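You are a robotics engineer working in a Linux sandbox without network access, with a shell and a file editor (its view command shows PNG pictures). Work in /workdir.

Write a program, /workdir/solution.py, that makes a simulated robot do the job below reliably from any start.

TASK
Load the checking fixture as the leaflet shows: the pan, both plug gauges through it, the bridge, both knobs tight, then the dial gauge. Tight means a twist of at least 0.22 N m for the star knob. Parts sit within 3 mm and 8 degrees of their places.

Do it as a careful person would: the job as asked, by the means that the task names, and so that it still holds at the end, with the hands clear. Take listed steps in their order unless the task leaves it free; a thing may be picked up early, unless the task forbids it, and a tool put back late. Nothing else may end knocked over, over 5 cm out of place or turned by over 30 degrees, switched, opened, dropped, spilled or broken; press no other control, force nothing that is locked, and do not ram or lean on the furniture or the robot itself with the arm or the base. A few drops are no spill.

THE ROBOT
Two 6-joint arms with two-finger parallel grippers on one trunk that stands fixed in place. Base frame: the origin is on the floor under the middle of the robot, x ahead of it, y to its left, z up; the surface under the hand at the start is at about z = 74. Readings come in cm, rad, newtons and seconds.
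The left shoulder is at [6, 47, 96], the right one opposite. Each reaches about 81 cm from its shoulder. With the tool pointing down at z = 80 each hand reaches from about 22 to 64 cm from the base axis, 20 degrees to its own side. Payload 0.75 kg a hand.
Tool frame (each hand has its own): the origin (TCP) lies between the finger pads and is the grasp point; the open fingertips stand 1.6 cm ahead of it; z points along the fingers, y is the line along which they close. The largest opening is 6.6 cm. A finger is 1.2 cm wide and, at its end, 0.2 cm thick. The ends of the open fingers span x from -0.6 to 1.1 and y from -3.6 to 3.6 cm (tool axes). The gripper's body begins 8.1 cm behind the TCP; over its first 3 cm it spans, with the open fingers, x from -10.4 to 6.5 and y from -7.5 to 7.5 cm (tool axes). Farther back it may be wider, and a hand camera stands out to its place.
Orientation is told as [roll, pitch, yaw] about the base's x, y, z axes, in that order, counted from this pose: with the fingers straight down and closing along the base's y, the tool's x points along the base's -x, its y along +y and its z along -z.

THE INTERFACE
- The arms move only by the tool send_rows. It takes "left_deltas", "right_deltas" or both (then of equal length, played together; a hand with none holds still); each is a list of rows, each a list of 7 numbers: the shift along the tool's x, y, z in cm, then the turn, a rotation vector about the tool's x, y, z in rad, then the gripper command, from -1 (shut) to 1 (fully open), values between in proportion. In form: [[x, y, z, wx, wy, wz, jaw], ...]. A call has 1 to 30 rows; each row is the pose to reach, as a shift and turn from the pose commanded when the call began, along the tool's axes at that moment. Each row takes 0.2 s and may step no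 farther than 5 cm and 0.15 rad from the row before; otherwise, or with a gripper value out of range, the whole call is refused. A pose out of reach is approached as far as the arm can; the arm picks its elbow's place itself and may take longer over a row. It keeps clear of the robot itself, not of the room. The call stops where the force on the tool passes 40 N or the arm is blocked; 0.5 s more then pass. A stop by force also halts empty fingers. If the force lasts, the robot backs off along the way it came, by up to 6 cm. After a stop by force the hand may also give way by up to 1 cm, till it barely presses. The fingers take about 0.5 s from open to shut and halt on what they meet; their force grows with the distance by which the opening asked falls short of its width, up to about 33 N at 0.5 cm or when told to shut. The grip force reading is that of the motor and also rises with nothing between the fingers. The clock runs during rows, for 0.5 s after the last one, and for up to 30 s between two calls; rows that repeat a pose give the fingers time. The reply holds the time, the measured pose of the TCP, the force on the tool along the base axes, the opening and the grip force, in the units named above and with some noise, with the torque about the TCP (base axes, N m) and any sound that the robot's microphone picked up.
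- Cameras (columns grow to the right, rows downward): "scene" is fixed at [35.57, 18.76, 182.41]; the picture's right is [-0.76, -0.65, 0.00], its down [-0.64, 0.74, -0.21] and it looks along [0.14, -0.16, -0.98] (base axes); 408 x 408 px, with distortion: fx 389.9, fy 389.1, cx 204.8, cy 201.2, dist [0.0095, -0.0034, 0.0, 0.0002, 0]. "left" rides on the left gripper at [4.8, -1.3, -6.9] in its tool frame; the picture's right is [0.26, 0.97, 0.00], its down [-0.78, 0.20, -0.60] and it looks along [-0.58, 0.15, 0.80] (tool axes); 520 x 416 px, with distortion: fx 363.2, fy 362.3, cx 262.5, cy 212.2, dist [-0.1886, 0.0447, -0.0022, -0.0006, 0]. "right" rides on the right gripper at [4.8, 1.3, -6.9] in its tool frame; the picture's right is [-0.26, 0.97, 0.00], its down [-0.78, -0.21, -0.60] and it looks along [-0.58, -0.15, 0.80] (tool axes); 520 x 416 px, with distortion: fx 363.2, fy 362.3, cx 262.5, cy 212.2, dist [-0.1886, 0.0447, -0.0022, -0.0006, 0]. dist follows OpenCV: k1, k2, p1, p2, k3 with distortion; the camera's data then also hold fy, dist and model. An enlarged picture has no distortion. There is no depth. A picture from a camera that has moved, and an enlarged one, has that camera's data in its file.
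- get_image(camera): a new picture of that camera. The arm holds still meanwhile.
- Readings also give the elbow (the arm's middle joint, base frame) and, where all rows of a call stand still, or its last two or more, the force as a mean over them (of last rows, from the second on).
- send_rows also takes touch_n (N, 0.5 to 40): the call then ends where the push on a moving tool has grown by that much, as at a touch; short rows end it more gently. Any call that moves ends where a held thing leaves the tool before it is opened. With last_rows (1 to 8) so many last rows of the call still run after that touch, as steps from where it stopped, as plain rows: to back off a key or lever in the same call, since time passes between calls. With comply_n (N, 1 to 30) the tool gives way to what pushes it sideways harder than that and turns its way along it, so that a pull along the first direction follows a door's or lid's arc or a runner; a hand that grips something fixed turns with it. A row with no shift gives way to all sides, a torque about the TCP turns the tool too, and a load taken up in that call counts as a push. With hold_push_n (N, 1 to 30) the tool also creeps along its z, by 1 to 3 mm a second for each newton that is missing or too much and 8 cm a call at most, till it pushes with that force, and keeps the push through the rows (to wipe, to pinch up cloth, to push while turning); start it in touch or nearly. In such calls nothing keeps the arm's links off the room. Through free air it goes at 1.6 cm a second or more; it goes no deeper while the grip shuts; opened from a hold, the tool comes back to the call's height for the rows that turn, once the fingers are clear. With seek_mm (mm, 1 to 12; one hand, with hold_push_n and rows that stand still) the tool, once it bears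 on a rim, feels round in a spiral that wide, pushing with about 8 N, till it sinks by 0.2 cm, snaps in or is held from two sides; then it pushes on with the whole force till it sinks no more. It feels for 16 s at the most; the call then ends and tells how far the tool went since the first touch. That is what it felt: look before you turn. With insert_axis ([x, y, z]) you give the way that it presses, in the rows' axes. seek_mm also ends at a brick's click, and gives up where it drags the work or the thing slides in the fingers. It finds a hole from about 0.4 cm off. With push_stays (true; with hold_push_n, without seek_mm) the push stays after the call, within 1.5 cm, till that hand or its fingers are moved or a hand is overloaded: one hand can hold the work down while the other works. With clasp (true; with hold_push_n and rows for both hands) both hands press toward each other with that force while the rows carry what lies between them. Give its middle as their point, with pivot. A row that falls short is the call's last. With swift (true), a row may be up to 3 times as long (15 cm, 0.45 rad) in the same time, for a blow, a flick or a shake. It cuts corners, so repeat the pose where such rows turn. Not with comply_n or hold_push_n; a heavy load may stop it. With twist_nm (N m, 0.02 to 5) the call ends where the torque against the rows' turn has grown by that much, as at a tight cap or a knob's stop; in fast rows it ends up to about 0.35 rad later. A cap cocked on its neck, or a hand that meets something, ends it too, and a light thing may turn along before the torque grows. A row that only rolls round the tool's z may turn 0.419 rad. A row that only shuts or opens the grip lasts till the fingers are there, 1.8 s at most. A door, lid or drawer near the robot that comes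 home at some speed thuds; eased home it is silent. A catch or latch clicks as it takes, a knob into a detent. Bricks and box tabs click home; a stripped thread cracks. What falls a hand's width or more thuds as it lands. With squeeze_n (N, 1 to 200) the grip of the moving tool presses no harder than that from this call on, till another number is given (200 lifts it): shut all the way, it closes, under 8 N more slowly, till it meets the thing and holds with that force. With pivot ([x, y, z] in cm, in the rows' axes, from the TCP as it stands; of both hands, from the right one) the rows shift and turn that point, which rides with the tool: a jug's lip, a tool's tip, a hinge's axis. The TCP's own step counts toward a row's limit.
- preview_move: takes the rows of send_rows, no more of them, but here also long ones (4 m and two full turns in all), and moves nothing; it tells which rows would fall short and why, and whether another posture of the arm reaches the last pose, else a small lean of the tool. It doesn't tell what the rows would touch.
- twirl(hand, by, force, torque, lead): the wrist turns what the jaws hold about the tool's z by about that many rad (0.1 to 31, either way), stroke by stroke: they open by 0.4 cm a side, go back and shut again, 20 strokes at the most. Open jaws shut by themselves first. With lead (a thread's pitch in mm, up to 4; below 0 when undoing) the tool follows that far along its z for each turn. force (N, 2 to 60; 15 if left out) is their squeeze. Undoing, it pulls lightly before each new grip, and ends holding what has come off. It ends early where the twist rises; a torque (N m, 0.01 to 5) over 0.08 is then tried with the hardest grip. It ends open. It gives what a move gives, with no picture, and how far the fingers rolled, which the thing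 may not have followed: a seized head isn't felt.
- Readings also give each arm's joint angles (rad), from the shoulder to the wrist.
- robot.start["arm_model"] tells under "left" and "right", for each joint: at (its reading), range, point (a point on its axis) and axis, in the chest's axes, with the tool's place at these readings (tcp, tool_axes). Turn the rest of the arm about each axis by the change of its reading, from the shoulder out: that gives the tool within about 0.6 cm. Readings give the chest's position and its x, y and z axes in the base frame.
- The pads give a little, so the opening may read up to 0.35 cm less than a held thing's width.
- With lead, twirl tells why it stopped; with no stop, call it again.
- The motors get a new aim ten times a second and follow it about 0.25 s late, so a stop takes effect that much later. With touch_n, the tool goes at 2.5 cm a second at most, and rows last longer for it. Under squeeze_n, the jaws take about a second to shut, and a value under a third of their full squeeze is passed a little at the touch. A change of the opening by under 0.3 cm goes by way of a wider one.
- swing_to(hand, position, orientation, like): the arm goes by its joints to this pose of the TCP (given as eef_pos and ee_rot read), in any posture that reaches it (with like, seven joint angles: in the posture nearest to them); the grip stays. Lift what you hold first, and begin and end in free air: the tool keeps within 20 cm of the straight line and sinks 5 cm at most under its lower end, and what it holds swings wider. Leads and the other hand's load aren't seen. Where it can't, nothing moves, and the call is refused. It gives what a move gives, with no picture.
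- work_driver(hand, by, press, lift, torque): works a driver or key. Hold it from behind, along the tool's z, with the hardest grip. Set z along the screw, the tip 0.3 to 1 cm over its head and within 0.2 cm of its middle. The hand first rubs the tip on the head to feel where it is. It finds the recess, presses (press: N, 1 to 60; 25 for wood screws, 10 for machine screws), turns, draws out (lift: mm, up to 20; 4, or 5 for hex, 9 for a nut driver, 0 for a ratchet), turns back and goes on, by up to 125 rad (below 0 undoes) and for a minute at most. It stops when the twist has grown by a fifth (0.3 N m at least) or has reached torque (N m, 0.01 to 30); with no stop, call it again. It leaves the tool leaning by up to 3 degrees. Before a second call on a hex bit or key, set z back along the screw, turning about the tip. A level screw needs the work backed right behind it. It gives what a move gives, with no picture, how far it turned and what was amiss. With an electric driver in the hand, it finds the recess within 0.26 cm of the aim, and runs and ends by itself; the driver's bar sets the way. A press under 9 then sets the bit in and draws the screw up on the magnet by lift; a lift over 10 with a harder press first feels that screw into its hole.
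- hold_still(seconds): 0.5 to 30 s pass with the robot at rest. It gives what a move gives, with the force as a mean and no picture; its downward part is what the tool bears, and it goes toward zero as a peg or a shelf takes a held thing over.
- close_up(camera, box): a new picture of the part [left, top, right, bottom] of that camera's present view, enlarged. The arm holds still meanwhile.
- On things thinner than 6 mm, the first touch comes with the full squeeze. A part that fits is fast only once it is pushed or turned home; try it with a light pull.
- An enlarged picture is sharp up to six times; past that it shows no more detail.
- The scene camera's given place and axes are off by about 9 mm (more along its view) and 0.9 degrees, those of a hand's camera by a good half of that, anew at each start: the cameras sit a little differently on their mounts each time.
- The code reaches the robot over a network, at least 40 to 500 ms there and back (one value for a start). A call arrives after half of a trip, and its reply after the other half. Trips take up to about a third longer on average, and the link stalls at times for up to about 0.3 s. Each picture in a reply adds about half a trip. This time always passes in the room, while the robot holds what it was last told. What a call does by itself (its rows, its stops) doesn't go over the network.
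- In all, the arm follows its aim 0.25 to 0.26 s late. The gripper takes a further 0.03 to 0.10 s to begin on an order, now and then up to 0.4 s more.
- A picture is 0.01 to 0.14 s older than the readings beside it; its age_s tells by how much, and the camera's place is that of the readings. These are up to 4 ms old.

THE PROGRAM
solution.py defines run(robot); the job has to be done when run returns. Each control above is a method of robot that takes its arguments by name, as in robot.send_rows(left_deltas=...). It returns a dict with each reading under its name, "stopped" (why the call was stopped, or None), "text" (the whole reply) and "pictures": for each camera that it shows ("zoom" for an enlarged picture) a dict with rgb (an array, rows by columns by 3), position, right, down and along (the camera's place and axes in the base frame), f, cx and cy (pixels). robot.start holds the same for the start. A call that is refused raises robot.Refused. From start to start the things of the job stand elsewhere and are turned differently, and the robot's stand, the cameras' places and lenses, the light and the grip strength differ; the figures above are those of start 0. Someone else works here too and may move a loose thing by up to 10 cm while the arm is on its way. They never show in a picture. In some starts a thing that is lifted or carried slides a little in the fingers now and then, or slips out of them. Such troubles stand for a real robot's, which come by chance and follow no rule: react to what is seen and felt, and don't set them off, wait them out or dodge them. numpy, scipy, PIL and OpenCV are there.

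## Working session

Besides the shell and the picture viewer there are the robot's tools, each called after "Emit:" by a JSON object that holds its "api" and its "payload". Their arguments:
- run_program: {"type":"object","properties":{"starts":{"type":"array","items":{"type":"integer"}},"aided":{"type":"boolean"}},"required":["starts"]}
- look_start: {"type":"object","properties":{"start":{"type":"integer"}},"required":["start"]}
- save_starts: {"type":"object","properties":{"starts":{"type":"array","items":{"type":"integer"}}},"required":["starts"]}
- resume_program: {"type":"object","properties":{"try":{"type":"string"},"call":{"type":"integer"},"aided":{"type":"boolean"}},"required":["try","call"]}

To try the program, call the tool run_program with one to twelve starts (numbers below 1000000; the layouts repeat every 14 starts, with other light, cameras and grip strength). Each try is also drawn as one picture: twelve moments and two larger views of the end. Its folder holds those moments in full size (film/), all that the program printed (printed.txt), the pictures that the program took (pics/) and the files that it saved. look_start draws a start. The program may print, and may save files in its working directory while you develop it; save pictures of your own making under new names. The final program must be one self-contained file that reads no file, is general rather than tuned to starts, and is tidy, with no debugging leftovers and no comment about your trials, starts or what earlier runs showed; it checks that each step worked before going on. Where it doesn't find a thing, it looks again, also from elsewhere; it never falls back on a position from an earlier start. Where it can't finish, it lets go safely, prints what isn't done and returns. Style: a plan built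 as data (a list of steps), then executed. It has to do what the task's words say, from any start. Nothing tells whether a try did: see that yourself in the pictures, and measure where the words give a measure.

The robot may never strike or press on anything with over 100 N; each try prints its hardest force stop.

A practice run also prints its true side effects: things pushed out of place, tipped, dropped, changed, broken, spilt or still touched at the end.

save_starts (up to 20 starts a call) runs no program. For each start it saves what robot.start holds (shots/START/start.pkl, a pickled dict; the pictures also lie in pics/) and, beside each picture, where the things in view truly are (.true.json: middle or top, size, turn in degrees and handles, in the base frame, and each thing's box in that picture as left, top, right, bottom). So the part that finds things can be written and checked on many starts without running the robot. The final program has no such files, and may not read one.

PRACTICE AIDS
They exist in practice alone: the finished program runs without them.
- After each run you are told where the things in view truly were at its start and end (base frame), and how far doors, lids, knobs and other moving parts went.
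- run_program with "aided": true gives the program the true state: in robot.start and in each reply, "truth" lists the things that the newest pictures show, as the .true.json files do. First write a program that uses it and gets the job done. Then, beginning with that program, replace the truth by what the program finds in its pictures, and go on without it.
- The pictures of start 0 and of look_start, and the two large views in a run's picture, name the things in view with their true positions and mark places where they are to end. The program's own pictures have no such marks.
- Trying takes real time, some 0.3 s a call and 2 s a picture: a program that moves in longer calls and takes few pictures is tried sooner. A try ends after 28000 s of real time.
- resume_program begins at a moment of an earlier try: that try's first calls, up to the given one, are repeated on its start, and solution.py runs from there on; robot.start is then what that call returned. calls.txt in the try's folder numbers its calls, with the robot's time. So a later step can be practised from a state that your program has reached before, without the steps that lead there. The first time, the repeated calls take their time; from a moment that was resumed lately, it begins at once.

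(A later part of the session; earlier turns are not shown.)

```bash
cd /workdir && cat src/g_cell.py src/h_plan.py
```

```text
# ---------------------------------------------------------------- the cell: looking, finding, travelling
LOOSE = (BRIDGE, PAN, ROUND_PLUG, SQUARE_PLUG, KNOB, KNOB, DIAL)


def tint_of(picture):
    chroma = View(picture["rgb"], 1.0, (0, 0), None).chroma.reshape(-1, 2)
    return np.median(chroma[np.abs(chroma).max(1) < max(0.25, np.quantile(np.abs(chroma).max(1), 0.2))], 0)


class Cell:
    """What is known of the bench, with the means to learn more and to move the arms over it."""

    def __init__(self, robot):
        self.robot = robot
        self.lenses = {name: {k: v for k, v in p.items() if k != "rgb"} | {"size": np.array(p["rgb"].shape[1::-1]), "tint": tint_of(p)}
                       for name, p in robot.start["pictures"].items()}
        self.overhead = Body(None, camera_pose(self.lenses["scene"]))
        self.arms = [Arm(robot, name) for name in HANDS]
        self.things, self.fixture = [], None

    def other(self, arm):
        return self.arms[arm is self.arms[0]]

    def besides(self, *things):
        return [t for t in self.things if t not in things]

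    def obstacles(self, *exempt):
        return self.besides(*exempt) + [Body(BENCH), Body(STAND, self.arms[0].base)]

    # pictures
    def look(self, arm, point=None, span=None):
        """A view from an arm's camera (None: from overhead), enlarged to span cm about a point if one is given."""
        name, camera = (arm.name, arm.camera) if arm else ("scene", Body(parent=self.overhead))
        lens = self.lenses[name]
        corner, size = np.zeros(2), lens["size"]
        if point is not None:
            p = apply(inv(camera.pose), point)
            depth = max(p[2], 1.0)
            spread = min(p[:2] @ p[:2] / depth ** 2, 1.5)
            uv = p[:2] / depth * (1 + lens["dist"][0] * spread + lens["dist"][1] * spread ** 2) * lens["f"] + [lens["cx"], lens["cy"]]
            size = np.round(size * np.clip(span * lens["f"] / depth / size[1], 1 / 6, 1))
            corner = np.clip(np.round(uv - size / 2), 0, lens["size"] - size)
        picture = self.robot.close_up(camera=name, box=[int(n) for n in (*corner, *(corner + size))])["pictures"]["zoom"]
        arms = [b for a in self.arms for b in (a.bodies()[:2] if a is arm else a.bodies())]
        return View(picture["rgb"], picture["f"], (picture["cx"] - 0.5, picture["cy"] - 0.5), camera, lens["tint"], arms)

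    def viewpoints(self, arm, target, distances, slopes):
        """Postures that show the arm's camera a target above the fingers: joint angles, eyes and costs, roll last."""
        far, slope, turn, roll = np.meshgrid(distances, np.radians(slopes), np.arange(18) * np.pi / 9, np.arange(12) * np.pi / 6, indexing="ij")
        angles = np.stack([turn, np.pi / 2 + slope, roll], -1).reshape(-1, 3)
        cameras = np.tile(np.eye(4), (len(angles), 1, 1))
        cameras[:, :3, :3] = Rotation.from_euler("ZYZ", angles).as_matrix()
        cameras[:, :3, 3] = target - cameras[:, :3, 2] * far.reshape(-1, 1)
        tools = cameras @ pose(rot(-0.25 * EX)) @ inv(arm.mount)
        return arm.joints(tools).reshape(-1, 12, 6), cameras[::12, :3, 3], arm.strain(tools).reshape(-1, 12)

    def go_and_see(self, arm, body, distances, slopes, unlike=(), toward=None, room=2.5):
        """Takes an arm's camera to where it sees a body well, from another side than the eyes in unlike do."""
        target = body.middle
        postures, eyes, cost = self.viewpoints(arm, target, distances, slopes)
        cost += 0.12 * np.abs(postures - arm.q).max(-1) + 0.12 * np.abs(postures - (arm.q if toward is None else toward)).max(-1)
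        postures, cost = postures[np.arange(len(cost)), cost.argmin(1)], cost.min(1)
        for eye in unlike:
            cost += 2.0 * (unit(eyes - target) @ unit(eye - target)) ** 4
        points = apply(body.pose, body.shape.points[::1 + len(body.shape.points) // 60])
        screens = self.besides(body) + self.other(arm).bodies()
        best, least = None, np.inf
        for i in np.argsort(cost):
            if cost[i] >= least:
                break
            if self.room(arm, postures[i], self.obstacles()) < 2.5 or self.room(arm, postures[i], self.reach_of(self.other(arm)), room) < room:
                continue
            hidden = cast(screens, eyes[i], unit(points - eyes[i]))[0] < np.linalg.norm(points - eyes[i], axis=1) - 0.3
            if cost[i] + 2.5 * hidden.mean() < least:
                best, least = postures[i], cost[i] + 2.5 * hidden.mean()
        if best is not None and np.abs(best - arm.q).max() > 0.06:
            self.travel(arm, best)
            arm.rest()
        return best is not None

    # travelling
    def reach_of(self, arm):
        return arm.bodies() + ([arm.held] if arm.held else [])

    def room(self, arm, q, obstacles, most=3.0):
        """How near an arm in a posture, and what it holds, come to obstacles."""
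        movers = arm.bodies(q)
        if arm.held:
            movers.append(Body(arm.held.shape, arm.tool_at(q) @ inv(arm.tool.pose) @ arm.held.pose))
        return room_between(movers, [b for b in obstacles if b is not arm.held], most)

    def way(self, arm, goal, obstacles):
        """A path of joint angles to a goal that clears the obstacles and rises no higher than need be."""
        count = int(np.abs((goal - arm.q) * [60, 60, 40, 20, 20, 12]).sum() / 4) + 2
        line = np.linspace(arm.q, goal, count)
        heights = np.array([arm.tool_at(q)[2, 3] for q in line]) - TABLE
        order = np.argsort(np.arange(count) * 0.618 % 1)
        for margin in (2.2, 1.2, 0.3):
            for floor in (0, 6, 9, 12, 15, 19, 24, 30, 38):
                path = [arm.raised(q, max(0.0, floor - h)) for q, h in zip(line, heights)]
                if all(self.room(arm, path[i], obstacles, margin) >= margin for i in order):
                    return [*path, goal]
        raise Trouble(f"the {arm.name} arm finds no free way")

    def travel(self, arm, goal, give_way=False):
        """Takes an arm to a posture; the other arm makes way unless this one is to."""
        other = self.other(arm)
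        if not arm.aim_known:
            if self.room(arm, arm.q, self.obstacles(), 6.0) < 6.0:
                arm.glide([arm.raised(arm.q, 6.0)])
            arm.renew_aim()
        path = self.way(arm, goal, self.obstacles() + (self.reach_of(other) if give_way else []))
        if not give_way and any(self.room(arm, q, self.reach_of(other), 3.5) < 3.5 for q in path):
            self.park(other)
        arm.glide(path, 0.7 if arm.held else 1.0)

    def park(self, arm):
        """Takes an arm out to its own side, off the bench's working area."""
        side = np.sign(arm.shoulder[1])
        q = arm.chain.inverse(pose(rot(EZ * side * 1.1) @ np.diag([-1.0, 1, -1]), (16.5, 67 * side, TABLE + 28)))
        if np.abs(q - arm.q).max() > 0.1:
            self.travel(arm, q, give_way=True)

    # finding
    def find(self, kind, overview, arm=None):
        """Follows up the clues to a kind of thing in an overview; takes note of the best sighting, if there is one."""
        best, place = SEEN, None
        for cue, anchor, size in kind.cues:
            span = 2 * (kind.shape.radius + np.linalg.norm(kind.shape.centre - anchor) + kind.leeway)
            for uv in clues(overview, self.things, cue, size, 8 if cue == "odd" and size < 3 else 3):
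                if best < SURE:
                    spot = overview.on_level(uv, TABLE + anchor[2])
                    view = self.look(arm, spot, span)
                    score, t = search(kind, [view], self.things, view.project(spot), anchor)
                    if score > best and room_between([Thing(kind, t)], [b for b in self.things if not b.kind.flat], 0.0) > -0.5:
                        best, place = score, t
        if place is not None:
            self.things.append(Thing(kind, place))
        return place is not None

    def missing(self):
        kinds = list(LOOSE)
        for thing in self.things:
            if thing.kind in kinds:
                kinds.remove(thing.kind)
        return kinds

    def overviews(self):
        """Views of the bench, each a greater effort than the one before, with the arm that took it (None: overhead)."""
        yield self.look(None), None
        for arm in self.arms:
            self.park(arm)
        yield self.look(None), None
        middle = self.fixture.pose[1, 3]
        spots = [np.array([x, middle + y, TABLE]) for y in (0, -24, 24, -48, 48) for x in (38, 60)]
        for spot in spots:
            yield self.look(None, spot, 36.0), None
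        for spot in spots:
            arm = min(self.arms, key=lambda a: np.linalg.norm(a.shoulder - spot))
            if self.go_and_see(arm, Body(KNOB.shape, pose(p=spot)), (28, 34), (45, 60, 75)):
                yield self.look(arm), arm

    def survey(self, needed=LOOSE):
        """Looks for the parts that aren't accounted for, until the needed kinds are."""
        for overview, arm in self.overviews():
            for kind in self.missing():
                self.find(kind, overview, arm)
            if not any(kind in needed for kind in self.missing()):
                return
        raise Trouble("can't find the " + " and the ".join(kind.name for kind in self.missing()))

    def find_fixture(self):
        """Finds the fixture and what stands by it. All places are counted from the fixture as it is found here."""
        for arm in sorted(self.arms, key=lambda a: -abs(a.tool.pose[1, 3])):
            self.park(arm)
        self.things = []
        if not self.find(FIXTURE, self.look(None)):
            raise Trouble("can't find the fixture")
        self.fixture = self.things[0]
        view = self.look(None, self.fixture.middle, 38.0)
        fit([(view, self.fixture)], self.things, {self.overhead: (1, 1, 2, 0.016, 0.016, 0.016)}, (8, 5, 3, 3))
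        overview = self.look(None)
        for kind in (LEAFLET, RACK) + LOOSE:
            self.find(kind, overview)

    # calibrating
    def sight(self, arm, rough):
        """Learns an arm's errors from a look at the fixture and at its own fingers. Tells whether the look was good."""
        view, fixture = self.look(arm), self.fixture
        handle = Body(None, arm.camera.pose)
        arm.tool.attach(handle)
        start, tried, coarse = handle.local, [], view.shrunk(6)
        for roll in (-0.07, 0.0, 0.07) if rough else ():
            handle.local = start @ pose(rot(EZ * roll))
            (u, v), score = slide(coarse, [fixture], self.things, 20)
            tried.append((score, handle.local @ pose(rot(np.array([v, -u, 0]) / coarse.f * 0.9))))
        handle.local = max(tried, key=lambda t: t[0], default=(0, start))[1]
        for by, reaches in ((6, (5, 3)), (3, (6, 4)), (1, (6, 4, 3)))[0 if rough else 1:]:
            told = fit([(view.shrunk(by), fixture)], self.things, {handle: (3, 3, 3, 0.1, 0.1, 0.1)}, reaches)
        good = agreement([view], fixture, self.things) > SEEN
        if good:
            arm.sightings.append((arm.reading, handle.local, weigh(told, [0.02] * 3 + [0.001] * 3)))
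        if good and not rough:
            fingers = [b for b in view.arms if b.parent is arm.tool]
            for by in (3, 1):
                told = fit([(view.shrunk(by), f) for f in fingers], self.things, {arm.camera: (0.5, 0.5, 0.5, 0.01, 0.01, 0.01)}, (6, 4))
            if min(agreement([view], f, self.things) for f in fingers) > SEEN:
                arm.sightings.append((None, arm.camera.local, weigh(told, [0.03] * 3 + [0.003] * 3)))
        arm.calibrate()
        return good

    def calibrate(self, hand):
        """Shows a hand's camera the fixture from postures as unlike as may be."""
        arm = self.arms[HANDS.index(hand)]
        postures, _, cost = self.viewpoints(arm, self.fixture.middle, (24, 30), (40, 55, 72))
        postures, taken, good = postures[cost < 0.6], [], 0
        scale = np.array([2, 1, 1, 1, 1.5, 0.6])
        while good < 7:
            if len(taken) >= 14 or not len(postures):
                raise Trouble(f"the {arm.name} hand's camera doesn't make out the fixture")
            if taken:
                merit = np.min([np.linalg.norm((postures - q) * scale, axis=1) for q in taken], 0)
                merit -= 0.15 * np.abs(postures - arm.q).max(1)
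            else:
                merit = -np.abs(postures[:, [3, 5]]).sum(1)
            q = postures[merit.argmax()]
            postures = np.delete(postures, merit.argmax(), 0)
            if self.room(arm, q, self.obstacles(), 7.0) >= (7.0 if good < 2 else 4.0):
                self.travel(arm, q)
                arm.rest()
                taken.append(q)
                good += self.sight(arm, rough=good < 3)


# ---------------------------------------------------------------- choosing grips and set-downs
def grip_at(at, closing, lean, depth=0.0):
    """The tool's pose in a part's frame: pads at a point, closing along a level line, leaned about that line."""
    r = rot(unit(closing) * np.radians(lean)) @ frame(-EZ, unit(closing))
    return pose(r, at - r @ (PAD - depth * EZ))


def plug_grips(closing, width, cost):
    return [(grip_at(z * EZ, closing, lean), width, cost + extra + 0.3 * (lean / 60) ** 2)
            for lean in range(-140, 141, 10) for z, extra in ((3.0, 0.0), (3.7, 0.25))]


def pan_grips():
    holds = [((4.9 * i, y, 1.5), EX, abs(y) * 0.15) for i in SIDES for y in (-2, 0, 2)] + [((0, 7.4 * i, 1.5), EY, 0.7) for i in SIDES]
    return [(grip_at(at, closing * j, lean), 0.2, cost + 0.3 * (lean / 40) ** 2)
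            for at, closing, cost in holds for j in SIDES for lean in range(-48, 49, 8)]


def bridge_grips():
    def height(lean):
        return 0.28 + 0.58 * np.cos(np.radians(lean)) + 0.5 * abs(np.sin(np.radians(lean)))
    return [(grip_at((0, y, height(lean)), EX, lean), 2.6, 0.25 * y * y + 0.3 * (lean / 50) ** 2)
            for y in (-2, -1, 0, 1, 2) for lean in range(-54, 55, 6)]


class Handling:
    """How a kind of part may be handled.

    alike are the turns that leave it the same; grips are (tool pose, width, cost); rests are (attitude, cost) for
    setting it down between grips. entry is how far above its seat it meets its guides, and lever how much a turn
    about the vertical moves what they guide."""

    def __init__(self, alike, grips, rests, entry, lever):
        self.alike, self.rests, self.entry, self.lever = alike, rests, entry, lever
        self.grips, self.widths, self.costs = (np.array(column) for column in zip(*grips))


def rests(tilt, turns, cost):
    return [(turn @ tilted(tilt), cost) for turn in turns]


HANDLING = {
    PAN: Handling(spins(1), pan_grips(), rests(0, spins(12), 0.0), 1.6, 7.0),
    BRIDGE: Handling(spins(2), bridge_grips(), rests(0, spins(8, np.pi), 0.0), 2.6, 10.6),
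    ROUND_PLUG: Handling(spins(36), plug_grips(EY, 1.78, 0.0), rests(0, spins(1), 0.3) + rests(90, spins(12), 0.5), 1.2, 0.3),
    SQUARE_PLUG: Handling(spins(4), plug_grips(EY, 1.65, 0.0) + plug_grips(EX + EY, 2.3, 0.6),
                          rests(0, spins(4, np.pi / 2), 0.3) + rests(90, spins(12), 0.2), 1.2, 2.0),
    KNOB: Handling(spins(36), [(grip_at(1.45 * EZ, EY, lean), 3.3, 0.5 * min(lean / 50, 1, key=abs) ** 2) for lean in range(-160, 161, 10)],
                   rests(0, spins(1), 0.0) + rests(85, spins(12), 0.5), 0.7, 0.3),
    DIAL: Handling(spins(36), [(grip_at(5.15 * EZ, EY, lean), 4.2, 0.3 * min(lean / 60, 1, key=abs) ** 2) for lean in range(-140, 141, 10)],
                   rests(68, spins(12), 0.3) + rests(85, spins(12), 0.5), 3.78, 0.3),
}
HAND_CORNERS = np.vstack([corners for _, corners in PALM_PIECES + LENS_PIECES])


class Route:
    """Finds the easiest way to get a part to its seat: in one grip, or by way of set-downs on the bench.

    The places are the seat, the set-downs, where the part lies, and poses a little off that for grips in tight spots.
    A choice is a place, an arm, one of the part's like turns and a grip; its clearance is checked only once the
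    easiest way makes use of it. With aside, the way has to begin with a set-down."""
    HOP = 1.2
    SLOPPY = np.random.default_rng(0).uniform((-0.25, -0.25, 0, -0.15, -0.15, -0.2), (0.25, 0.25, 0.3, 0.15, 0.15, 0.2), (48, 6))

    def __init__(self, cell, part, seat, aside=False):
        self.cell, self.part, self.handling, self.aside = cell, part, HANDLING[part.kind], aside
        self.obstacles = cell.obstacles(part)
        self.grips, self.widths, self.grip_costs = self.handling.grips, self.handling.widths, self.handling.costs
        self.holder = next((a for a, arm in enumerate(cell.arms) if arm.held is part), None)
        if self.holder is not None:
            arm = cell.arms[self.holder]
            self.grips = np.concatenate([self.grips, [inv(part.pose) @ arm.tool.pose]])
            self.widths, self.grip_costs = np.append(self.widths, arm.width + 0.2), np.append(self.grip_costs, 0.0)
        stations = self.stations()
        sources = [part.pose]
        if self.holder is None and not part.kind.flat:
            sources += [shifted(turned(part.pose, off[3:], part.middle), off[:3]) for off in self.SLOPPY]
        self.places = [seat] + [t for t, _ in stations] + sources
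        self.source = 1 + len(stations)
        self.place_costs = np.array([0.0] + [cost + self.HOP for _, cost in stations] + [np.inf] * len(sources))
        self.costs = np.array([[self.estimate(t, arm) for arm in cell.arms] for t in self.places])
        self.costs[self.source + 1:] += 1.0
        self.least = self.costs.min(2)
        self.openings = {}

    def stations(self):
        """Poses for setting the part down on free patches of the bench, with their costs."""
        shape, middle = self.part.shape, self.cell.fixture.pose[1, 3]
        spots = np.stack(np.meshgrid(np.arange(27.0, 62, 2), middle + np.arange(-50.0, 51, 2), [TABLE + 0.5]), -1).reshape(-1, 3)
        free = np.min([b.shape.distance(apply(inv(b.pose), spots)) for b in self.obstacles if b.shape is not BENCH], 0)
        crowded = np.clip(10 + shape.half.min() - free, 0, None) / 8
        far = np.array([np.linalg.norm((spots - arm.shoulder)[:, :2], axis=1) for arm in self.cell.arms])
        chosen = []
        for off in (far.max(0) - 54, far.max(0) - 54, np.abs(far[0] - 50), np.abs(far[1] - 50)):
            for spot in chosen:
                off = off + 100 * (np.linalg.norm(spots - spot, axis=1) < 5)
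            chosen.append(spots[np.argmin(crowded + np.clip(off, 0, None) / 10)])
        found = []
        for spot in chosen:
            for attitude, cost in self.handling.rests:
                body = Body(shape, attitude)
                body.local = shifted(attitude, [*(spot - body.middle)[:2], TABLE - body.lowest])
                if room_between([body], [b for b in self.obstacles if b.shape is not BENCH], 2.0) >= 2.0:
                    found.append((body.local, cost))
        return found

    def estimate(self, place, arm):
        """Costs of all turns and grips at a place, from the arm's reach and the table alone."""
        tools = place @ self.handling.alike[:, None] @ self.grips
        slant = np.abs(tools[..., 2, 1])
        lowest = (tools[..., 2, :3] @ HAND_CORNERS.T).min(-1) + tools[..., 2, 3]
        fair = (slant < 0.62) & (tools[..., 2, 2] < -0.15) & (lowest > TABLE + 0.7)
        cost = np.full(slant.shape, np.inf)
        above = pose(p=EZ * (self.handling.entry if place is self.places[0] else 0.5))
        cost[fair] = (arm.strain(tools[fair]) + arm.strain(above @ tools[fair])) / 2
        if place is self.places[0]:
            cost += 2.5 * (1 + tools[..., 2, 2]) ** 2
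        return cost + self.grip_costs + 6 * slant ** 2 + 0.15 * np.clip(TABLE + 2.5 - lowest, 0, None)

    def tool(self, choice):
        place, _, turn, grip = choice
        return self.places[place] @ self.handling.alike[turn] @ self.grips[grip]

    def hold(self, choice):
        """The tool's pose in the part's frame once the jaws have shut."""
        return self.handling.alike[choice[2]] @ self.grips[choice[3]]

    def check(self, choice):
        """Adds a choice's want of clearance to its cost, and notes how far the jaws may open there."""
        place, a, _, grip = choice
        arm, tool = self.cell.arms[a], Body(None, self.tool(choice))
        others = [b for b in self.obstacles if b.shape is not BENCH]
        itself = [Body(self.part.shape, shifted(self.places[min(place, self.source)], -EZ * h)) for h in (0.0, 1.0, 2.0)]
        bulk = room_between([Body(PALM, parent=tool), Body(LENS, parent=tool)] + arm.limbs(arm.joints(tool.local)), others + itself[:1], 2.0)
        best, opening = -np.inf, OPEN
        for spare in (0.9, 0.6, 0.35) if bulk > 0.5 else ():
            fingers = hand_bodies(tool, self.widths[grip] + 2 * spare)[:2]
            room = min(room_between(fingers, others, 0.8), room_between(fingers, itself, 0.8), 8 * (min(f.lowest for f in fingers) - TABLE - 0.08))
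            if room > best:
                best, opening = room, self.widths[grip] + 2 * spare
            if room > spare - 0.3 or room < -0.6:
                break
        self.openings[choice] = opening
        self.costs[choice] += 0.3 * (2.0 - bulk) + 3.0 * (0.8 - best) ** 2 if best > 0.1 else np.inf
        self.least[place, a, grip] = self.costs[place, a, :, grip].min()

    def easiest(self):
        """The cost and the choices (pick, put, pick, put ...) of the way that is easiest as far as is known."""
        def choice(place, a, grip):
            return int(place), int(a), int(self.costs[place, a, :, grip].argmin()), int(grip)
        count = len(self.handling.grips)
        onward = np.where(np.arange(len(self.places)) == 0, 0.0, np.inf)
        for _ in range(3):
            held = (self.least + onward[:, None, None]).min(0)
            onward[1:] = ((self.least + held)[..., :count].min((1, 2)) + self.place_costs)[1:]
        onward[0] = np.inf if self.aside else 0.0
        held = (self.least + onward[:, None, None]).min(0)
        place, choices = self.source + (self.least[self.source:] + held)[..., :count].min((1, 2)).argmin(), []
        total = (self.least[place] + held)[:, :count].min() if self.holder is None else held[self.holder, count]
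        while place and np.isfinite(total):
            if choices or self.holder is None:
                held = (self.least + onward[:, None, None]).min(0)
                a, grip = np.unravel_index((self.least[place] + held)[:, :count].argmin(), (2, count))
                choices.append(choice(place, a, grip))
            else:
                a, grip = self.holder, count
            place = (self.least[:, a, grip] + onward).argmin()
            choices.append(choice(place, a, grip))
            onward[0] = 0.0
        return total, choices

    def first(self):
        """The first choice of the easiest way with room enough all along; None if there is no way."""
        while True:
            self.total, choices = self.easiest()
            unchecked = [c for c in choices if c not in self.openings]
            if not unchecked:
                return choices[0] if choices else None
            self.check(unchecked[0])
```

```bash
cd /workdir && cat src/i_work.py
```

```text
# ---------------------------------------------------------------- picking and placing
def top_of(body):
    return apply(body.pose, body.shape.points)[:, 2].max()


class Handler(Cell):
    """Picks parts up and puts them where they belong."""

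    def forget(self, part, why):
        self.things.remove(part)
        raise Trouble(f"the {part.kind.name} {why}")

    def nearest_arm(self, point):
        return min(self.arms, key=lambda arm: np.linalg.norm(arm.shoulder - point))

    def inspect(self, arm, part, toward=None):
        """Settles where a part lies, from two close looks."""
        other, size, views = self.other(arm), part.shape.radius, []
        if room_between([part], other.bodies(), 18.0) < 18.0:
            self.park(other)
        arm.opening = OPEN
        for _ in range(2):
            if self.go_and_see(arm, part, 0.6 * size + np.array([18, 24]), (40, 55, 70, 85), [v.eye for v in views], toward):
                views.append(self.look(arm, part.middle, 2 * size + 7))
        if not views:
            self.forget(part, "is out of the hands' sight")
        scene, anchor = self.besides(part), part.kind.cues[0][1]
        spot = apply(part.pose, anchor)
        found = [(refine(part, views, scene, level_ground=part.kind.flat), part.local)]
        for order in (views, views[::-1]):
            if not part.kind.flat or max(score for score, _ in found) < SEEN + 0.1:
                found.append(search(part.kind, order, scene, order[0].project(spot), anchor))
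        score, part.local = max(found, key=lambda t: t[0])
        if part.kind.flat:
            found.append((refine(part, views, scene, levels=(2.2, 7)) - 0.06, part.local))
            score, part.local = max(found, key=lambda t: t[0])
        if score < SEEN:
            self.forget(part, "isn't where it was")
        return views

    def column(self, arm, goal, point, heights, lever=1.0):
        """Postures that take a point of the tool to these heights above its place at the goal."""
        return [arm.solve(shifted(goal, EZ * h), point, lever=lever) for h in heights]

    def rise(self, arm, by):
        arm.glide(self.column(arm, arm.tool.pose, PAD, np.linspace(0, by, 6)[1:]), 0.3)

    def check_unmoved(self, arm, part):
        """A last look before the fingers go down."""
        scene = self.besides(part)
        for camera in (arm, None):
            view, twin = self.look(camera, part.middle, 2 * part.shape.radius + 6), Thing(part.kind, part.pose)
            score = refine(twin, [view], scene, levels=(3, 7))
            if score > SEEN - 0.05 and np.linalg.norm(twin.middle - part.middle) < (0.4 if camera else 1.0):
                return
        raise Trouble(f"the {part.kind.name} has moved")

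    def pick(self, route, choice):
        arm, part, goal = self.arms[choice[1]], route.part, route.tool(choice)
        opening, width = route.openings[choice], route.widths[choice[3]]
        clear = top_of(part) - apply(goal, PAD)[2] + 3.2
        arm.opening = min(opening, OPEN)
        self.travel(arm, arm.solve(shifted(goal, EZ * clear), PAD, arm.joints(goal)))
        arm.glide(self.column(arm, goal, PAD, [clear, clear - 1.2]), 0.25)
        arm.rest()
        self.check_unmoved(arm, part)
        arm.glide(self.column(arm, goal, PAD, np.linspace(clear - 1.6, 0.9, 4)), 0.15)
        arm.glide(self.column(arm, goal, PAD, [0.5, 0.1]), 0.08)
        above = arm.settle(goal, PAD)
        arm.rest()
        if above < 0.5:
            arm.set_jaws(0.0)
        if above >= 0.5 or arm.width < 0.07 or abs(arm.width + 0.1 - width) > 0.6:
            arm.set_jaws(opening)
            self.rise(arm, clear)
            raise Trouble(f"the fingers didn't get hold of the {part.kind.name}")
        closing, ideal = arm.tool.pose[:3, 1], part.pose @ route.hold(choice)
        part.local = turned(part.local, np.cross(ideal[:3, 1], closing), apply(ideal, PAD))
        part.local = shifted(part.local, closing * (closing @ (apply(arm.tool.pose, PAD) - apply(ideal, PAD))))
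        part.attach(arm.grip)
        arm.held = part
        self.rise(arm, 4.5)
        self.gauge_grip(arm, None)

    def gauge_grip(self, arm, watcher):
        """Finds how the held part truly sits, seen by its own hand and by a watcher (None: from overhead).

        Tells whether it was made out."""
        part, scene = arm.held, self.things
        arm.rest()
        if arm.width < 0.07:
            raise Trouble(f"the {part.kind.name} has slipped out")
        reckoned = arm.tool.local
        views = [self.look(arm), self.look(watcher, part.middle - EZ, 2 * part.shape.radius + 6)]
        free = {views[1].camera: (0.1, 0.1, 0.1, 0.003, 0.003, 0.003), arm.tool: (0.05, 0.05, 0.05, 0.002, 0.002, 0.002)}
        ground = [(v, self.fixture) for v in views + [self.look(watcher, self.fixture.middle, 30.0)]] if watcher else []
        if ground:
            fit(ground, scene, free, (8, 4))
        tried = []
        for pivot in (0.0, -0.3, 0.3, -0.6, 0.6, -1.0, 1.0):
            arm.grip.local = pose(rot(EY * pivot), PAD)
            for level in (1, 2.2, 5):
                fit([(v.at_grain(part.kind.grain * level, part.middle), part) for v in views], scene,
                    {arm.grip: (0.5, 0.1, 0.5, 0.1, 0.3, 0.1)}, (5, 3))
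            tried.append((agreement(views, part, scene), arm.grip.local))
            if tried[-1][0] > SURE - 0.1:
                break
        arm.grip.local = max(tried, key=lambda t: t[0])[1]
        fit(ground + [(v, part) for v in views], scene, free | {arm.grip: (0.2, 0.2, 0.2, 0.05, 0.05, 0.05)}, (5, 3))
        made_out = agreement(views, part, scene) > SEEN
        if made_out:
            part.attach(None)
        arm.tool.local, arm.grip.local = reckoned, pose(p=PAD)
        part.attach(arm.grip)
        return made_out

    def press_down(self, arm, goal, point, entry, lever):
        """Lowers a held part step by step, feeling round where it bears on something too soon.

        Returns how far above its goal it comes to rest."""
        def height():
            return (apply(arm.tool.pose, point) - apply(goal, point))[2]
        start, lowest, stalls, extra = arm.q, height(), 0, np.zeros(6)
        while lowest > -0.15 and stalls < (2 if lowest < 0.2 else 18 if entry else 4):
            spiral = 0.05 * np.sqrt(max(stalls - 2, 0)) * np.array([np.cos(1.2 * stalls), np.sin(1.2 * stalls), np.sin(0.8 * stalls)])
            aim = shifted(goal, [*spiral[:2], np.clip(height() - 0.3 * (stalls == 0), 0, entry)])
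            q = arm.solve(turned(aim, EZ * spiral[2] / max(lever, 2), apply(aim, point)), point, lever=lever)
            extra = np.clip(0.7 * extra + 0.5 * (q - arm.q), -0.012, 0.012) * arm.WRIST * (stalls > 0)
            q[:3] = start[0], arm.raised(arm.q, -min(0.22 + 0.12 * stalls, 0.55))[1], start[2]
            if not arm.urge(q + extra, np.eye(6)[1] + 0.6 * arm.WRIST):
                break
            stalls, lowest = (0, height()) if height() < lowest - 0.1 else (stalls + 1, lowest)
        return height()

    def release(self, arm, opening):
        part = arm.held
        arm.rest()
        part.attach(None)
        arm.held = None
        arm.set_jaws(opening)
        self.rise(arm, top_of(part) - apply(arm.tool.pose, PAD)[2] + 3.2)

    def bring(self, arm, seat, aside):
        """Carries the held part over its next place, and makes sure of how it sits in the hand.

        Returns the part's pose at that place, whether that is its seat, how far the jaws may open there, and who watches."""
        part, handling, last, eyes = arm.held, HANDLING[arm.held.kind], None, []
        for _ in range(6):
            route = Route(self, part, seat, aside or len(eyes) > 2)
            choice = route.first()
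            if choice is None:
                raise Trouble(f"there is no way on with the {part.kind.name} as it is held")
            final, goal = choice[0] == 0, route.tool(choice)
            target, entry = goal @ inv(arm.tool.pose) @ part.pose, handling.entry * final
            if last is not None and gap(target, last)[0] < 1.0 and gap(target, last)[1] < 0.6:
                return target, final, route.openings[choice], watcher
            hover = entry + 2.6 + 0.2 * part.shape.radius
            self.travel(arm, arm.solve(shifted(goal, EZ * hover), PAD, arm.joints(shifted(goal, EZ * entry))))
            watcher = self.other(arm)
            if not (final and self.go_and_see(watcher, part, (30, 38, 46), (18, 30, 45), eyes + [arm.camera.pose[:3, 3]], room=8.0)):
                watcher = None
            last = target
            if not self.gauge_grip(arm, watcher) and final:
                last, eyes = None, eyes + [self.other(arm).camera.pose[:3, 3]]
        raise Trouble(f"the {part.kind.name} doesn't stay put in the hand")

    def put(self, arm, seat, aside):
        """Puts the held part into its seat, or down for another grip. Tells whether it went to the seat."""
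        part, handling = arm.held, HANDLING[arm.held.kind]
        target, final, opening, watcher = self.bring(arm, seat, aside)
        entry, lever, free = handling.entry * final, handling.lever, True

        def at_entry():
            inside = inv(arm.tool.pose) @ part.pose
            return shifted(target, EZ * entry) @ inv(inside), inside[:3, 3]

        def askew():
            goal, point = at_entry()
            return gap(arm.tool_at(arm.solve(goal, point, lever=lever)), goal)[1]

        for _ in range(6):
            if free:
                goal, point = at_entry()
                if askew() > 0.012:
                    arm.glide([arm.solve(shifted(goal, EZ * 2.4), point, arm.joints(goal))], 0.3)
                arm.glide(self.column(arm, goal, point, [2.0, 1.0], lever), 0.15)
                if final and self.gauge_grip(arm, watcher) and askew() > 0.05:
                    continue
                arm.trim(*at_entry(), 0.12 if final else 0.3, lever)
            goal, point = at_entry()
            above = self.press_down(arm, shifted(goal, -EZ * entry), point, entry, lever)
            if above < 0.42 * entry or not final:
                self.release(arm, opening)
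                if final:
                    self.locate(part, [arm, None] + [watcher] * bool(watcher))
                return final
            self.rise(arm, entry + 2.0 - above)
            self.gauge_grip(arm, watcher)
            free = part.lowest > target[2, 3] + entry
        if not free:
            self.release(arm, opening)
        raise Trouble(f"the {part.kind.name} won't go in")

    def locate(self, part, cameras):
        """Finds a part anew near where it should be: with the cameras as they stand, else by going closer."""
        views, reckoned = [self.look(camera, part.middle, 2 * part.shape.radius + 5) for camera in cameras], part.local
        if refine(part, views, self.besides(part), levels=(2.2, 4, 7)) < SEEN + 0.05:
            part.local = reckoned
            self.inspect(self.nearest_arm(part.middle), part)

    def pushes(self, part, walls):
        """The ways and lengths by which a part could slide toward the open and nearer to an arm, best first."""
        def slid(by):
            return Body(part.shape, shifted(part.pose, by + 0.3 * EZ))

        def ease(body):
            free = min(b.shape.distance(apply(inv(b.pose), [body.middle]))[0] for b in walls)
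            return min(free, 4.5) - 0.6 * max(np.hypot(*(self.nearest_arm(body.middle).shoulder - body.middle)[:2]) - 64, 0)
        tight, here, found = room_between([slid(0)], walls, 0.3) - 0.2, ease(slid(0)), []
        for way in (self.fixture.pose @ spins(36))[:, :3, 0]:
            for length in np.arange(2, 18, 2):
                if room_between([slid(way * length)], walls, 0.3) < tight:
                    break
                found.append((ease(slid(way * length)) - here - 0.08 * length, way, min(length, 10)))
        return [(way, length) for gain, way, length in sorted(found, key=lambda p: -p[0]) if gain > 0]

    def shove(self, part):
        """Pushes a hemmed-in part toward the open with shut fingers."""
        walls, tips = [b for b in self.obstacles(part) if b.shape is not BENCH], np.array([0.3, 0, 1.6])
        turns = np.array([s @ grip_at(0 * EZ, EY, lean) for s in spins(24) for lean in range(-56, 57, 8)])[:, :3, :3]
        for (way, length), height, arm in product(self.pushes(part, walls), (part.lowest + 0.5, top_of(part) - 0.9), self.arms):
            behind = max(30 - cast([part], part.middle - 30 * way, way[None])[0][0], 0)
            start = (part.middle - way * (behind + 1.2)) * [1, 1, 0] + EZ * height
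            lines = np.array([[pose(r, start + way * s - r @ tips) for s in np.linspace(0, length + 0.8, 6)] for r in turns])
            cost = arm.strain(lines).max(1) + turns[:, 2, 2]
            for line in lines[np.argsort(cost)[:min(np.isfinite(cost).sum(), 30)]]:
                hands = [hand_bodies(Body(None, tool), 0.0) + [Body(LENS, tool)] for tool in line]
                if room_between(hands[0], [part], 0.15) >= 0.15 and all(room_between(hand, walls, 0.25) >= 0.25 for hand in hands):
                    arm.opening = 0.0
                    self.travel(arm, arm.solve(shifted(line[0], 7 * EZ), tips, arm.joints(line[0])))
                    self.check_unmoved(arm, part)
                    arm.glide(self.column(arm, line[0], tips, [5, 3, 1.5, 0.3]), 0.15)
                    arm.settle(line[0], tips)
                    self.things.remove(part)
                    arm.glide(arm.joints(line), 0.1)
                    self.rise(arm, 7.0)
                    return
        raise Trouble(f"there is no way to take the {part.kind.name}")
```

```bash
cd /workdir && cat src/j_job.py; cat exp/main.py; cat dev/t2.py dev/t3.py dev/t_plan.py dev/off.py dev/sub.py dev/fake.py
```

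```text
# ---------------------------------------------------------------- the job
class Seat:
    """Where in the fixture a kind of part goes."""

    def __init__(self, kind, at):
        self.kind, self.at = kind, np.array(at)


PITCH, THREAD = 0.125, 0.7          # a knob slips onto its stud until this much of the way is left to screw
KNOB_FOOT = BUSH_TOP + 2.8 + BRIDGE_TOP
SEATS = {"pan": Seat(PAN, (0, 0, BUSH_TOP)),
         "round plug": Seat(ROUND_PLUG, (*ROUND_AT, BUSH_TOP + PAN_FLOOR - 1.2)),
         "square plug": Seat(SQUARE_PLUG, (*SQUARE_AT, BUSH_TOP + PAN_FLOOR - 1.2)),
         "bridge": Seat(BRIDGE, (0, 0, BUSH_TOP + 2.8)),
         "left knob": Seat(KNOB, (0, STUD_Y, KNOB_FOOT + THREAD)),
         "right knob": Seat(KNOB, (0, -STUD_Y, KNOB_FOOT + THREAD)),
         "dial": Seat(DIAL, (0, 0, KNOB_FOOT - 3.78))}
TIPS = np.array([0.0, 0.0, 0.9])    # where a knob's grip sits between the fingers while they turn it


class Job(Handler):
    def __init__(self, robot):
        super().__init__(robot)
        self.seated = {}

    def seat(self, name):
        return self.fixture.pose @ pose(p=SEATS[name].at)

    def loose(self, kinds=LOOSE):
        return [t for t in self.besides(*self.seated.values()) if t.kind in kinds]

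    def cost(self, part, name, aside=False):
        route = Route(self, part, self.seat(name), aside)
        route.first()
        return route.total

    def first_seat(self, part):
        return next(name for name, seat in SEATS.items() if seat.kind is part.kind and name not in self.seated)

    def sits(self, part, name, lower=0.0):
        """Whether a part, as last seen, is in a seat (or so much lower)."""
        seat = shifted(self.seat(name), -EZ * lower)
        return (np.linalg.norm(part.middle - apply(seat, part.shape.centre)) < 0.24
                and min(gap(part.pose, seat @ turn)[1] for turn in HANDLING[part.kind].alike) < 0.13)

    def move(self, part, name, aside=False):
        """Takes a part one grip farther on its way. Tells whether that put it into its seat."""
        seat, arm = self.seat(name), next((arm for arm in self.arms if arm.held is part), None)
        if arm is None:
            route = Route(self, part, seat, aside)
            choice = route.first()
            arm = self.arms[choice[1]] if choice else self.nearest_arm(part.middle)
            self.inspect(arm, part, arm.joints(route.tool(choice)) if choice else None)
            if self.sits(part, name):
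                return True
            route = Route(self, part, seat, aside)
            choice = route.first()
            if choice is None:
                self.make_room(part)
                raise Trouble(f"the {part.kind.name} was hemmed in")
            arm = self.arms[choice[1]]
            self.pick(route, choice)
        return self.put(arm, seat, aside) and self.sits(part, name)

    def make_room(self, part):
        """Takes the nearest loose thing away from a part that can't be gripped, or else pushes the part clear."""
        near = {t: room_between([part], [t], 4.0) for t in self.loose() if t is not part}
        for other in sorted(near, key=near.get):
            if near[other] < 4.0 and np.isfinite(self.cost(other, self.first_seat(other), aside=True)):
                self.move(other, self.first_seat(other), aside=True)
                return
        self.shove(part)

    def free_hands(self, keep=None):
        """Sets down what the hands hold, except for one kind of part."""
        for arm in self.arms:
            if arm.held and arm.held.kind is not keep:
                self.move(arm.held, self.first_seat(arm.held), aside=True)

    def fetch_early(self):
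        """Brings into the open each part that the loaded fixture would put out of easy reach."""
        self.free_hands()
        if self.missing():
            self.survey()
        lying, later = {part: part.local for part in self.loose()}, {}
        for name, seat in SEATS.items():
            costs = {part: self.cost(part, name) for part in self.loose([seat.kind]) if part not in later}
            part = min(costs, key=costs.get)
            later[part], part.local = (name, costs[part]), self.seat(name)
        for part, local in lying.items():
            part.local = local
        for part, (name, cost) in later.items():
            if cost > 2.5 and self.cost(part, name, aside=True) <= cost - 1.0:
                self.move(part, name, aside=True)

    def install(self, name):
        """Takes a part to its seat, in as many grips as that takes, and sees that it sits there."""
        kind = SEATS[name].kind
        self.free_hands(keep=kind)
        for _ in range(6):
            if not self.loose([kind]):
                self.survey([kind])
            parts = [arm.held for arm in self.arms if arm.held] or self.loose([kind])
            part = parts[0] if len(parts) == 1 else min(parts, key=lambda p: self.cost(p, name))
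            if self.move(part, name):
                self.seated[name] = part
                return
        raise Trouble(f"the {kind.name} gets no nearer to its seat")

    # the knobs
    def stroke(self, centre):
        """The longest turn that a hand can give a knob: the arm, its tool's poses on the way, and the turn's axis in the tool."""
        options, around = [], spins(72, -4 * np.pi)
        for arm in self.arms:
            inward = np.cross(unit((centre - arm.shoulder) * [1, 1, 0]), EZ)
            for tip, lean in [(t, 0) for t in range(9)] + [(6, l * i) for l in range(12, 49, 4) for i in SIDES]:
                grip = grip_at(0 * EZ, EY, lean)[:3, :3]
                tools = pose(rot(inward * np.radians(tip)), centre) @ around @ pose(grip, -grip @ TIPS)
                strain, q = arm.strain(tools), arm.joints(tools)
                runs, count = ndimage.label(np.isfinite(strain[1:] + strain[:-1]) & (np.abs(np.diff(q, axis=0)).max(1) < 0.5))
                if count:
                    run = np.nonzero(runs == np.bincount(runs)[1:].argmax() + 1)[0][1:]
                    merit = np.log(len(run) + 0.01) - tip / 30 - abs(lean) / 45 - 0.8 * strain[run].max(initial=0)
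                    options.append((merit, arm, tools[run], grip.T @ -EZ))
        obstacles = [b for b in self.obstacles() if b not in self.seated.values() and b is not self.fixture]
        for _, arm, tools, axis in sorted(options, key=lambda o: -o[0]):
            if len(tools) > 3 and all(self.room(arm, q, obstacles, 1.0) >= 1.0 for q in arm.joints(tools[::2])):
                return arm, tools, axis
        raise Trouble("no hand has room to turn the knob")

    def screw(self, name, twist_nm):
        """Runs a knob down its stud: to just short of the bridge, or on until it holds against a twist."""
        knob, foot = self.seated[name], self.seat(name)[2, 3] - THREAD
        left = float(np.clip(knob.pose[2, 3] - foot, 0, THREAD))
        arm, tools, axis = self.stroke(self.seat(name)[:3, 3] + EZ * (1.45 + left - THREAD))
        tools, span, rolls = pose(p=-EZ * left) @ tools, (len(tools) - 1) * np.pi / 18, axis[2] > 0.999
        self.park(self.other(arm))
        arm.opening = 5.6
        self.travel(arm, arm.solve(shifted(tools[0], EZ * (left + 4.0)), TIPS, arm.joints(shifted(tools[0], EZ * left))))
        arm.glide(self.column(arm, tools[0], TIPS, left + np.array([3.0, 2.0, 1.0, 0.3])), 0.15)
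        tight = False
        while not tight and left > (-0.5 if twist_nm else 0.1):
            arm.settle(shifted(tools[0], EZ * max(left, 0)), TIPS, 0.2)
            arm.rest()
            arm.set_jaws(0.0)
            if not 2.7 < arm.width < 3.6:
                break
            if left > THREAD - PITCH:
                arm.urge(arm.raised(arm.q, -0.15), np.eye(6)[1])
            before = arm.q[5]
            tight = not arm.spin(axis, TIPS, span, 0.06 if left < 0.2 else 0.35 if rolls else 0.12, twist_nm=0.3)
            left -= PITCH * (max(arm.q[5] - before, before - arm.q[5]) if tight else span) / (2 * np.pi)
            if tight:
                tight = self.wring(arm, axis, twist_nm)
            arm.rest()
            arm.set_jaws(5.6)
            if tight:
                break
            if rolls:
                arm.play([arm.aim + np.eye(6)[5] * (before - arm.q[5])] * 2)
            else:
                path = arm.joints(pose(p=EZ * (max(left, 0) + 0.3)) @ tools)
                arm.glide(path[np.abs(path[:, 5] - arm.q[5]).argmin()::-1], 0.9)
        arm.set_jaws(5.6)
        self.rise(arm, 4.0)
        knob.local = shifted(knob.local, EZ * (foot + (0 if tight else max(left, 0)) - knob.pose[2, 3]))
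        self.inspect(arm, knob)
        if twist_nm and not (tight and self.sits(knob, name, THREAD)):
            raise Trouble(f"the {name} isn't tight on the bridge")

    def wring(self, arm, axis, twist_nm):
        """Turns a gripped knob on by small steps. Tells whether it came to hold against the twist."""
        arm.rest()
        for _ in range(30):
            arm.spin(axis, TIPS, 0.02, 0.02)
            if arm.torque[2] > twist_nm:
                return True
        return False

    # the end
    def look_over(self):
        """Takes the hands away, and sees from overhead that every part is still in its seat."""
        for arm in self.arms:
            self.park(arm)
        view = self.look(None, self.fixture.middle, 30.0)
        for name, part in self.seated.items():
            twin = Thing(part.kind, part.pose)
            score = refine(twin, [view], self.besides(part), levels=(3, 7))

    def recover(self):
        """After a trouble: a part that has left the fingers has to be found anew."""
        for arm in self.arms:
            if arm.held:
                arm.rest()
                if arm.width < 0.07:
                    self.things.remove(arm.held)
                    arm.held = None

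    def attempt(self, action, *args, tries=8):
        """Does a step, taking it up again after each trouble. Tells whether it got done."""
        for _ in range(tries):
            try:
                self.recover()
                action(self, *args)
                return True
            except (Trouble, self.robot.Refused) as trouble:
                print("Trying again:", trouble)
        return False

    def withdraw(self):
        for arm in self.arms:
            self.park(arm)


PLAN = [
    ("find the fixture", Job.find_fixture),
    ("calibrate the left arm", Job.calibrate, "left"),
    ("calibrate the right arm", Job.calibrate, "right"),
    ("get all parts within reach", Job.fetch_early),
    ("seat the pan", Job.install, "pan"),
    ("put the round plug gauge through the pan", Job.install, "round plug"),
    ("put the square plug gauge through the pan", Job.install, "square plug"),
    ("lay the bridge over the studs", Job.install, "bridge"),
    ("put the left knob on its stud", Job.install, "left knob"),
    ("run the left knob down", Job.screw, "left knob", 0.0),
    ("put the right knob on its stud", Job.install, "right knob"),
    ("tighten the right knob", Job.screw, "right knob", 0.55),
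    ("tighten the left knob", Job.screw, "left knob", 0.55),
    ("stand the dial gauge in the bridge", Job.install, "dial"),
    ("check the loaded fixture", Job.look_over),
]


def run(robot):
    job = Job(robot)
    for number, (_, action, *args) in enumerate(PLAN):
        if not job.attempt(action, *args):
            job.attempt(Job.free_hands, tries=3)
            job.attempt(Job.withdraw, tries=2)
            print("Not done:", "; ".join(step[0] for step in PLAN[number:]))
            return
    print("The fixture is loaded.")
def run(robot):
    spy=start_dev(robot)
    try:
        if robot.start['time_s']>1: job=restore()
        else: job=Job(spy); job.step=0
        while job.step<len(PLAN):
            title,action,*args=PLAN[job.step]; log('STEP',title)
            if not job.attempt(action,*args):
                job.attempt(Job.free_hands, tries=3); job.attempt(Job.withdraw, tries=2)
                log('NOT DONE',title); _print('NOT DONE',title); return
            job.step+=1
            if job.step>2: checkpoint(job,title)
        log('ALL DONE'); _print('ALL DONE')
    except Exception:
        log(traceback.format_exc()); _print('CRASH')
from off import *
for s,sel in ((18,lambda t:t.kind is KNOB and t.middle[1]>-10),(21,lambda t:t.kind is BRIDGE),(21,lambda t:t.kind is KNOB and t.pose[2,2]<0)):
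    c=ld('009_start18/dbg/ck_0073.pkl')[0] if s==18 else U(open(f'job{s}.pkl','rb')).load(); c.__class__=Job; c.seated={}; p=[t for t in c.things if sel(t)][0]; print(desc(p))
    t=time.time(); c.cost(p,c.first_seat(p),True); print(time.time()-t)
    c.travel=lambda a,q: print('travel',a.name,a.tool_at(q)[:3,3],'lean',np.degrees(np.arccos(-a.tool_at(q)[2,2])))
    c.check_unmoved=c.rise=lambda *a:None
    for a in c.arms: a.glide=lambda path,pace,a=a: print(' glide',a.tool_at(path[-1])[:3,3]) if pace==.1 else 0; a.settle=lambda *a:0
    c.move=lambda p,n,aside: print('MOVE',desc(p))
    try: c.shove(p)
    except Trouble as e: print(e)
    print(time.time()-t)
from off import *
c,_,_=ld('009_start18/dbg/ck_0073.pkl'); p=[t for t in c.things if t.kind is KNOB and t.middle[1]>-10][0]
print(p.pose[:3,2], apply(inv(c.fixture.pose),p.middle), [np.linalg.norm((a.shoulder-p.middle)[:2]) for a in c.arms], c.arms[0].chain.high, [np.degrees(a.offsets) for a in c.arms])
for hi in (1.205,1.215,1.225):
  Arm.HIGH[1]=hi
  for arm in c.arms:
    for depth in (0,-.3):
      G=np.array([grip_at(1.45*EZ,EY,l,depth) for l in range(-160,161,4)])
      T=p.pose@spins(90)[:,None]@G; ok=np.isfinite(arm.strain(T))&(T[...,2,2]<-.15)
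      R=[]
      for t in T[ok]:
        b=Body(None,t); h=hand_bodies(b,4.5); others=[o for o in c.obstacles(p)]
        R.append((room_between(h[:2],others,.8),room_between(h[2:]+[Body(LENS,parent=b)],others,2),np.degrees(np.arccos(-t[2,2])),t[2,1]))
      R=np.array(R).reshape(-1,4); good=(R[:,0]>.1)&(R[:,1]>.5)
      print(hi,arm.name,depth,ok.sum(),good.sum(),R[R[:,0].argmax()] if len(R) else '')
from off import *
class Fake:
    class Refused(Exception): pass
    def __init__(s,n):
        s.d=pickle.load(open(f'/workdir/dev/fake{n}.pkl','rb')); s.start=s.d['start']; s.n=0
    def close_up(s,camera,box):
        s.n+=1
        if list(box)==[0,0,408,408]: return {'pictures':{'zoom':s.d['whole']}}
        b=s.d['big']; l,t,r,bo=[int(round(x*6)) for x in box]; k=408/(r-l); assert l>=0 and t>=0 and r<=2448 and bo<=2448
        rgb=cv2.resize(b['rgb'][t:bo,l:r],(408,408),interpolation=cv2.INTER_AREA)
        if k<.9: rgb=np.clip(cv2.GaussianBlur(rgb,(0,0),.7)+np.random.randn(408,408,3)*2,0,255).astype(np.uint8)
        return {'pictures':{'zoom':{**b,'rgb':rgb,'f':b['f']*k,'cx':(b['cx']-l)*k,'cy':(b['cy']-t)*k}}}
if __name__=='__main__':
  for s in ([int(a) for a in sys.argv[1:]] or (14,16,17,18,20,21,25,7)):
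    R=Fake(s); c=Job(R); c.park=lambda a:None; print('==',s)
    import off; off.LOGF=open('/dev/null','w'); c.find_fixture(); off.LOGF=sys.stdout
    true={14:(58.5,4),25:(52,-21),18:(52,-1),20:(52,-1)}.get(s)
    if true:
        for a in c.arms: a.base=pose(p=(*(c.fixture.pose[:2,3]-true),0))
    c.survey=lambda *a: print('missing',[k.name for k in c.missing()])
    c.move=lambda p,n,aside: print('EARLY',desc(p))
    try: c.fetch_early()
    except Exception as e: print(repr(e))
    for n in ('left knob','right knob'): c.stroke(c.seat(n)[:3,3]+EZ*1.45)
    c.robot=None; del c.park,c.survey,c.move
    for a in c.arms: a.robot=None
    with open(f'job{s}.pkl','wb') as f: P(f).dump(c)
import sys; sys.path.insert(0,'/workdir/dev')
from util import *

for f in sorted(glob.glob('/workdir/src/*.py'))+['/workdir/dev/hook.py']: exec(compile(open(f).read(),f,'exec'))
_src=open('/workdir/dev/shapefit.py').read()
exec(_src[_src.index('from scipy.spatial import cKD'):].replace('def overlay','def overlay2'))
class _S: n=0; t=0
SPY=_S(); LOGF=sys.stdout
def ld(p): return U(open('/workdir/runs/'+p,'rb')).load()
def sub(f,a,b,n=1):
    f='/workdir/'+f; s=open(f).read(); assert a in s,(f,a); open(f,'w').write(s.replace(a,b) if n==0 else s.replace(a,b,n))
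def cut(f,a,b,new):
    f='/workdir/'+f; s=open(f).read(); i=s.index(a); j=s.index(b,i) if b else len(s); open(f,'w').write(s[:i]+new+s[j:])
from shapefit import *
class Fake:
    class Refused(Exception): pass
    def __init__(s,n):
        s.d=pickle.load(open(f'/workdir/dev/fake{n}.pkl','rb')); s.start=s.d['start']; s.n=0
    def close_up(s,camera,box):
        s.n+=1
        if list(box)==[0,0,408,408]: return {'pictures':{'zoom':s.d['whole']}}
        b=s.d['big']; l,t,r,bo=[int(round(x*6)) for x in box]; k=408/(r-l); assert l>=0 and t>=0 and r<=2448 and bo<=2448
        rgb=cv2.resize(b['rgb'][t:bo,l:r],(408,408),interpolation=cv2.INTER_AREA)
        if k<.9: rgb=np.clip(cv2.GaussianBlur(rgb,(0,0),.7)+np.random.randn(408,408,3)*2,0,255).astype(np.uint8)
        return {'pictures':{'zoom':{**b,'rgb':rgb,'f':b['f']*k,'cx':(b['cx']-l)*k,'cy':(b['cy']-t)*k}}}
STARTS=(14,16,17,18,20,21,25,7)
```

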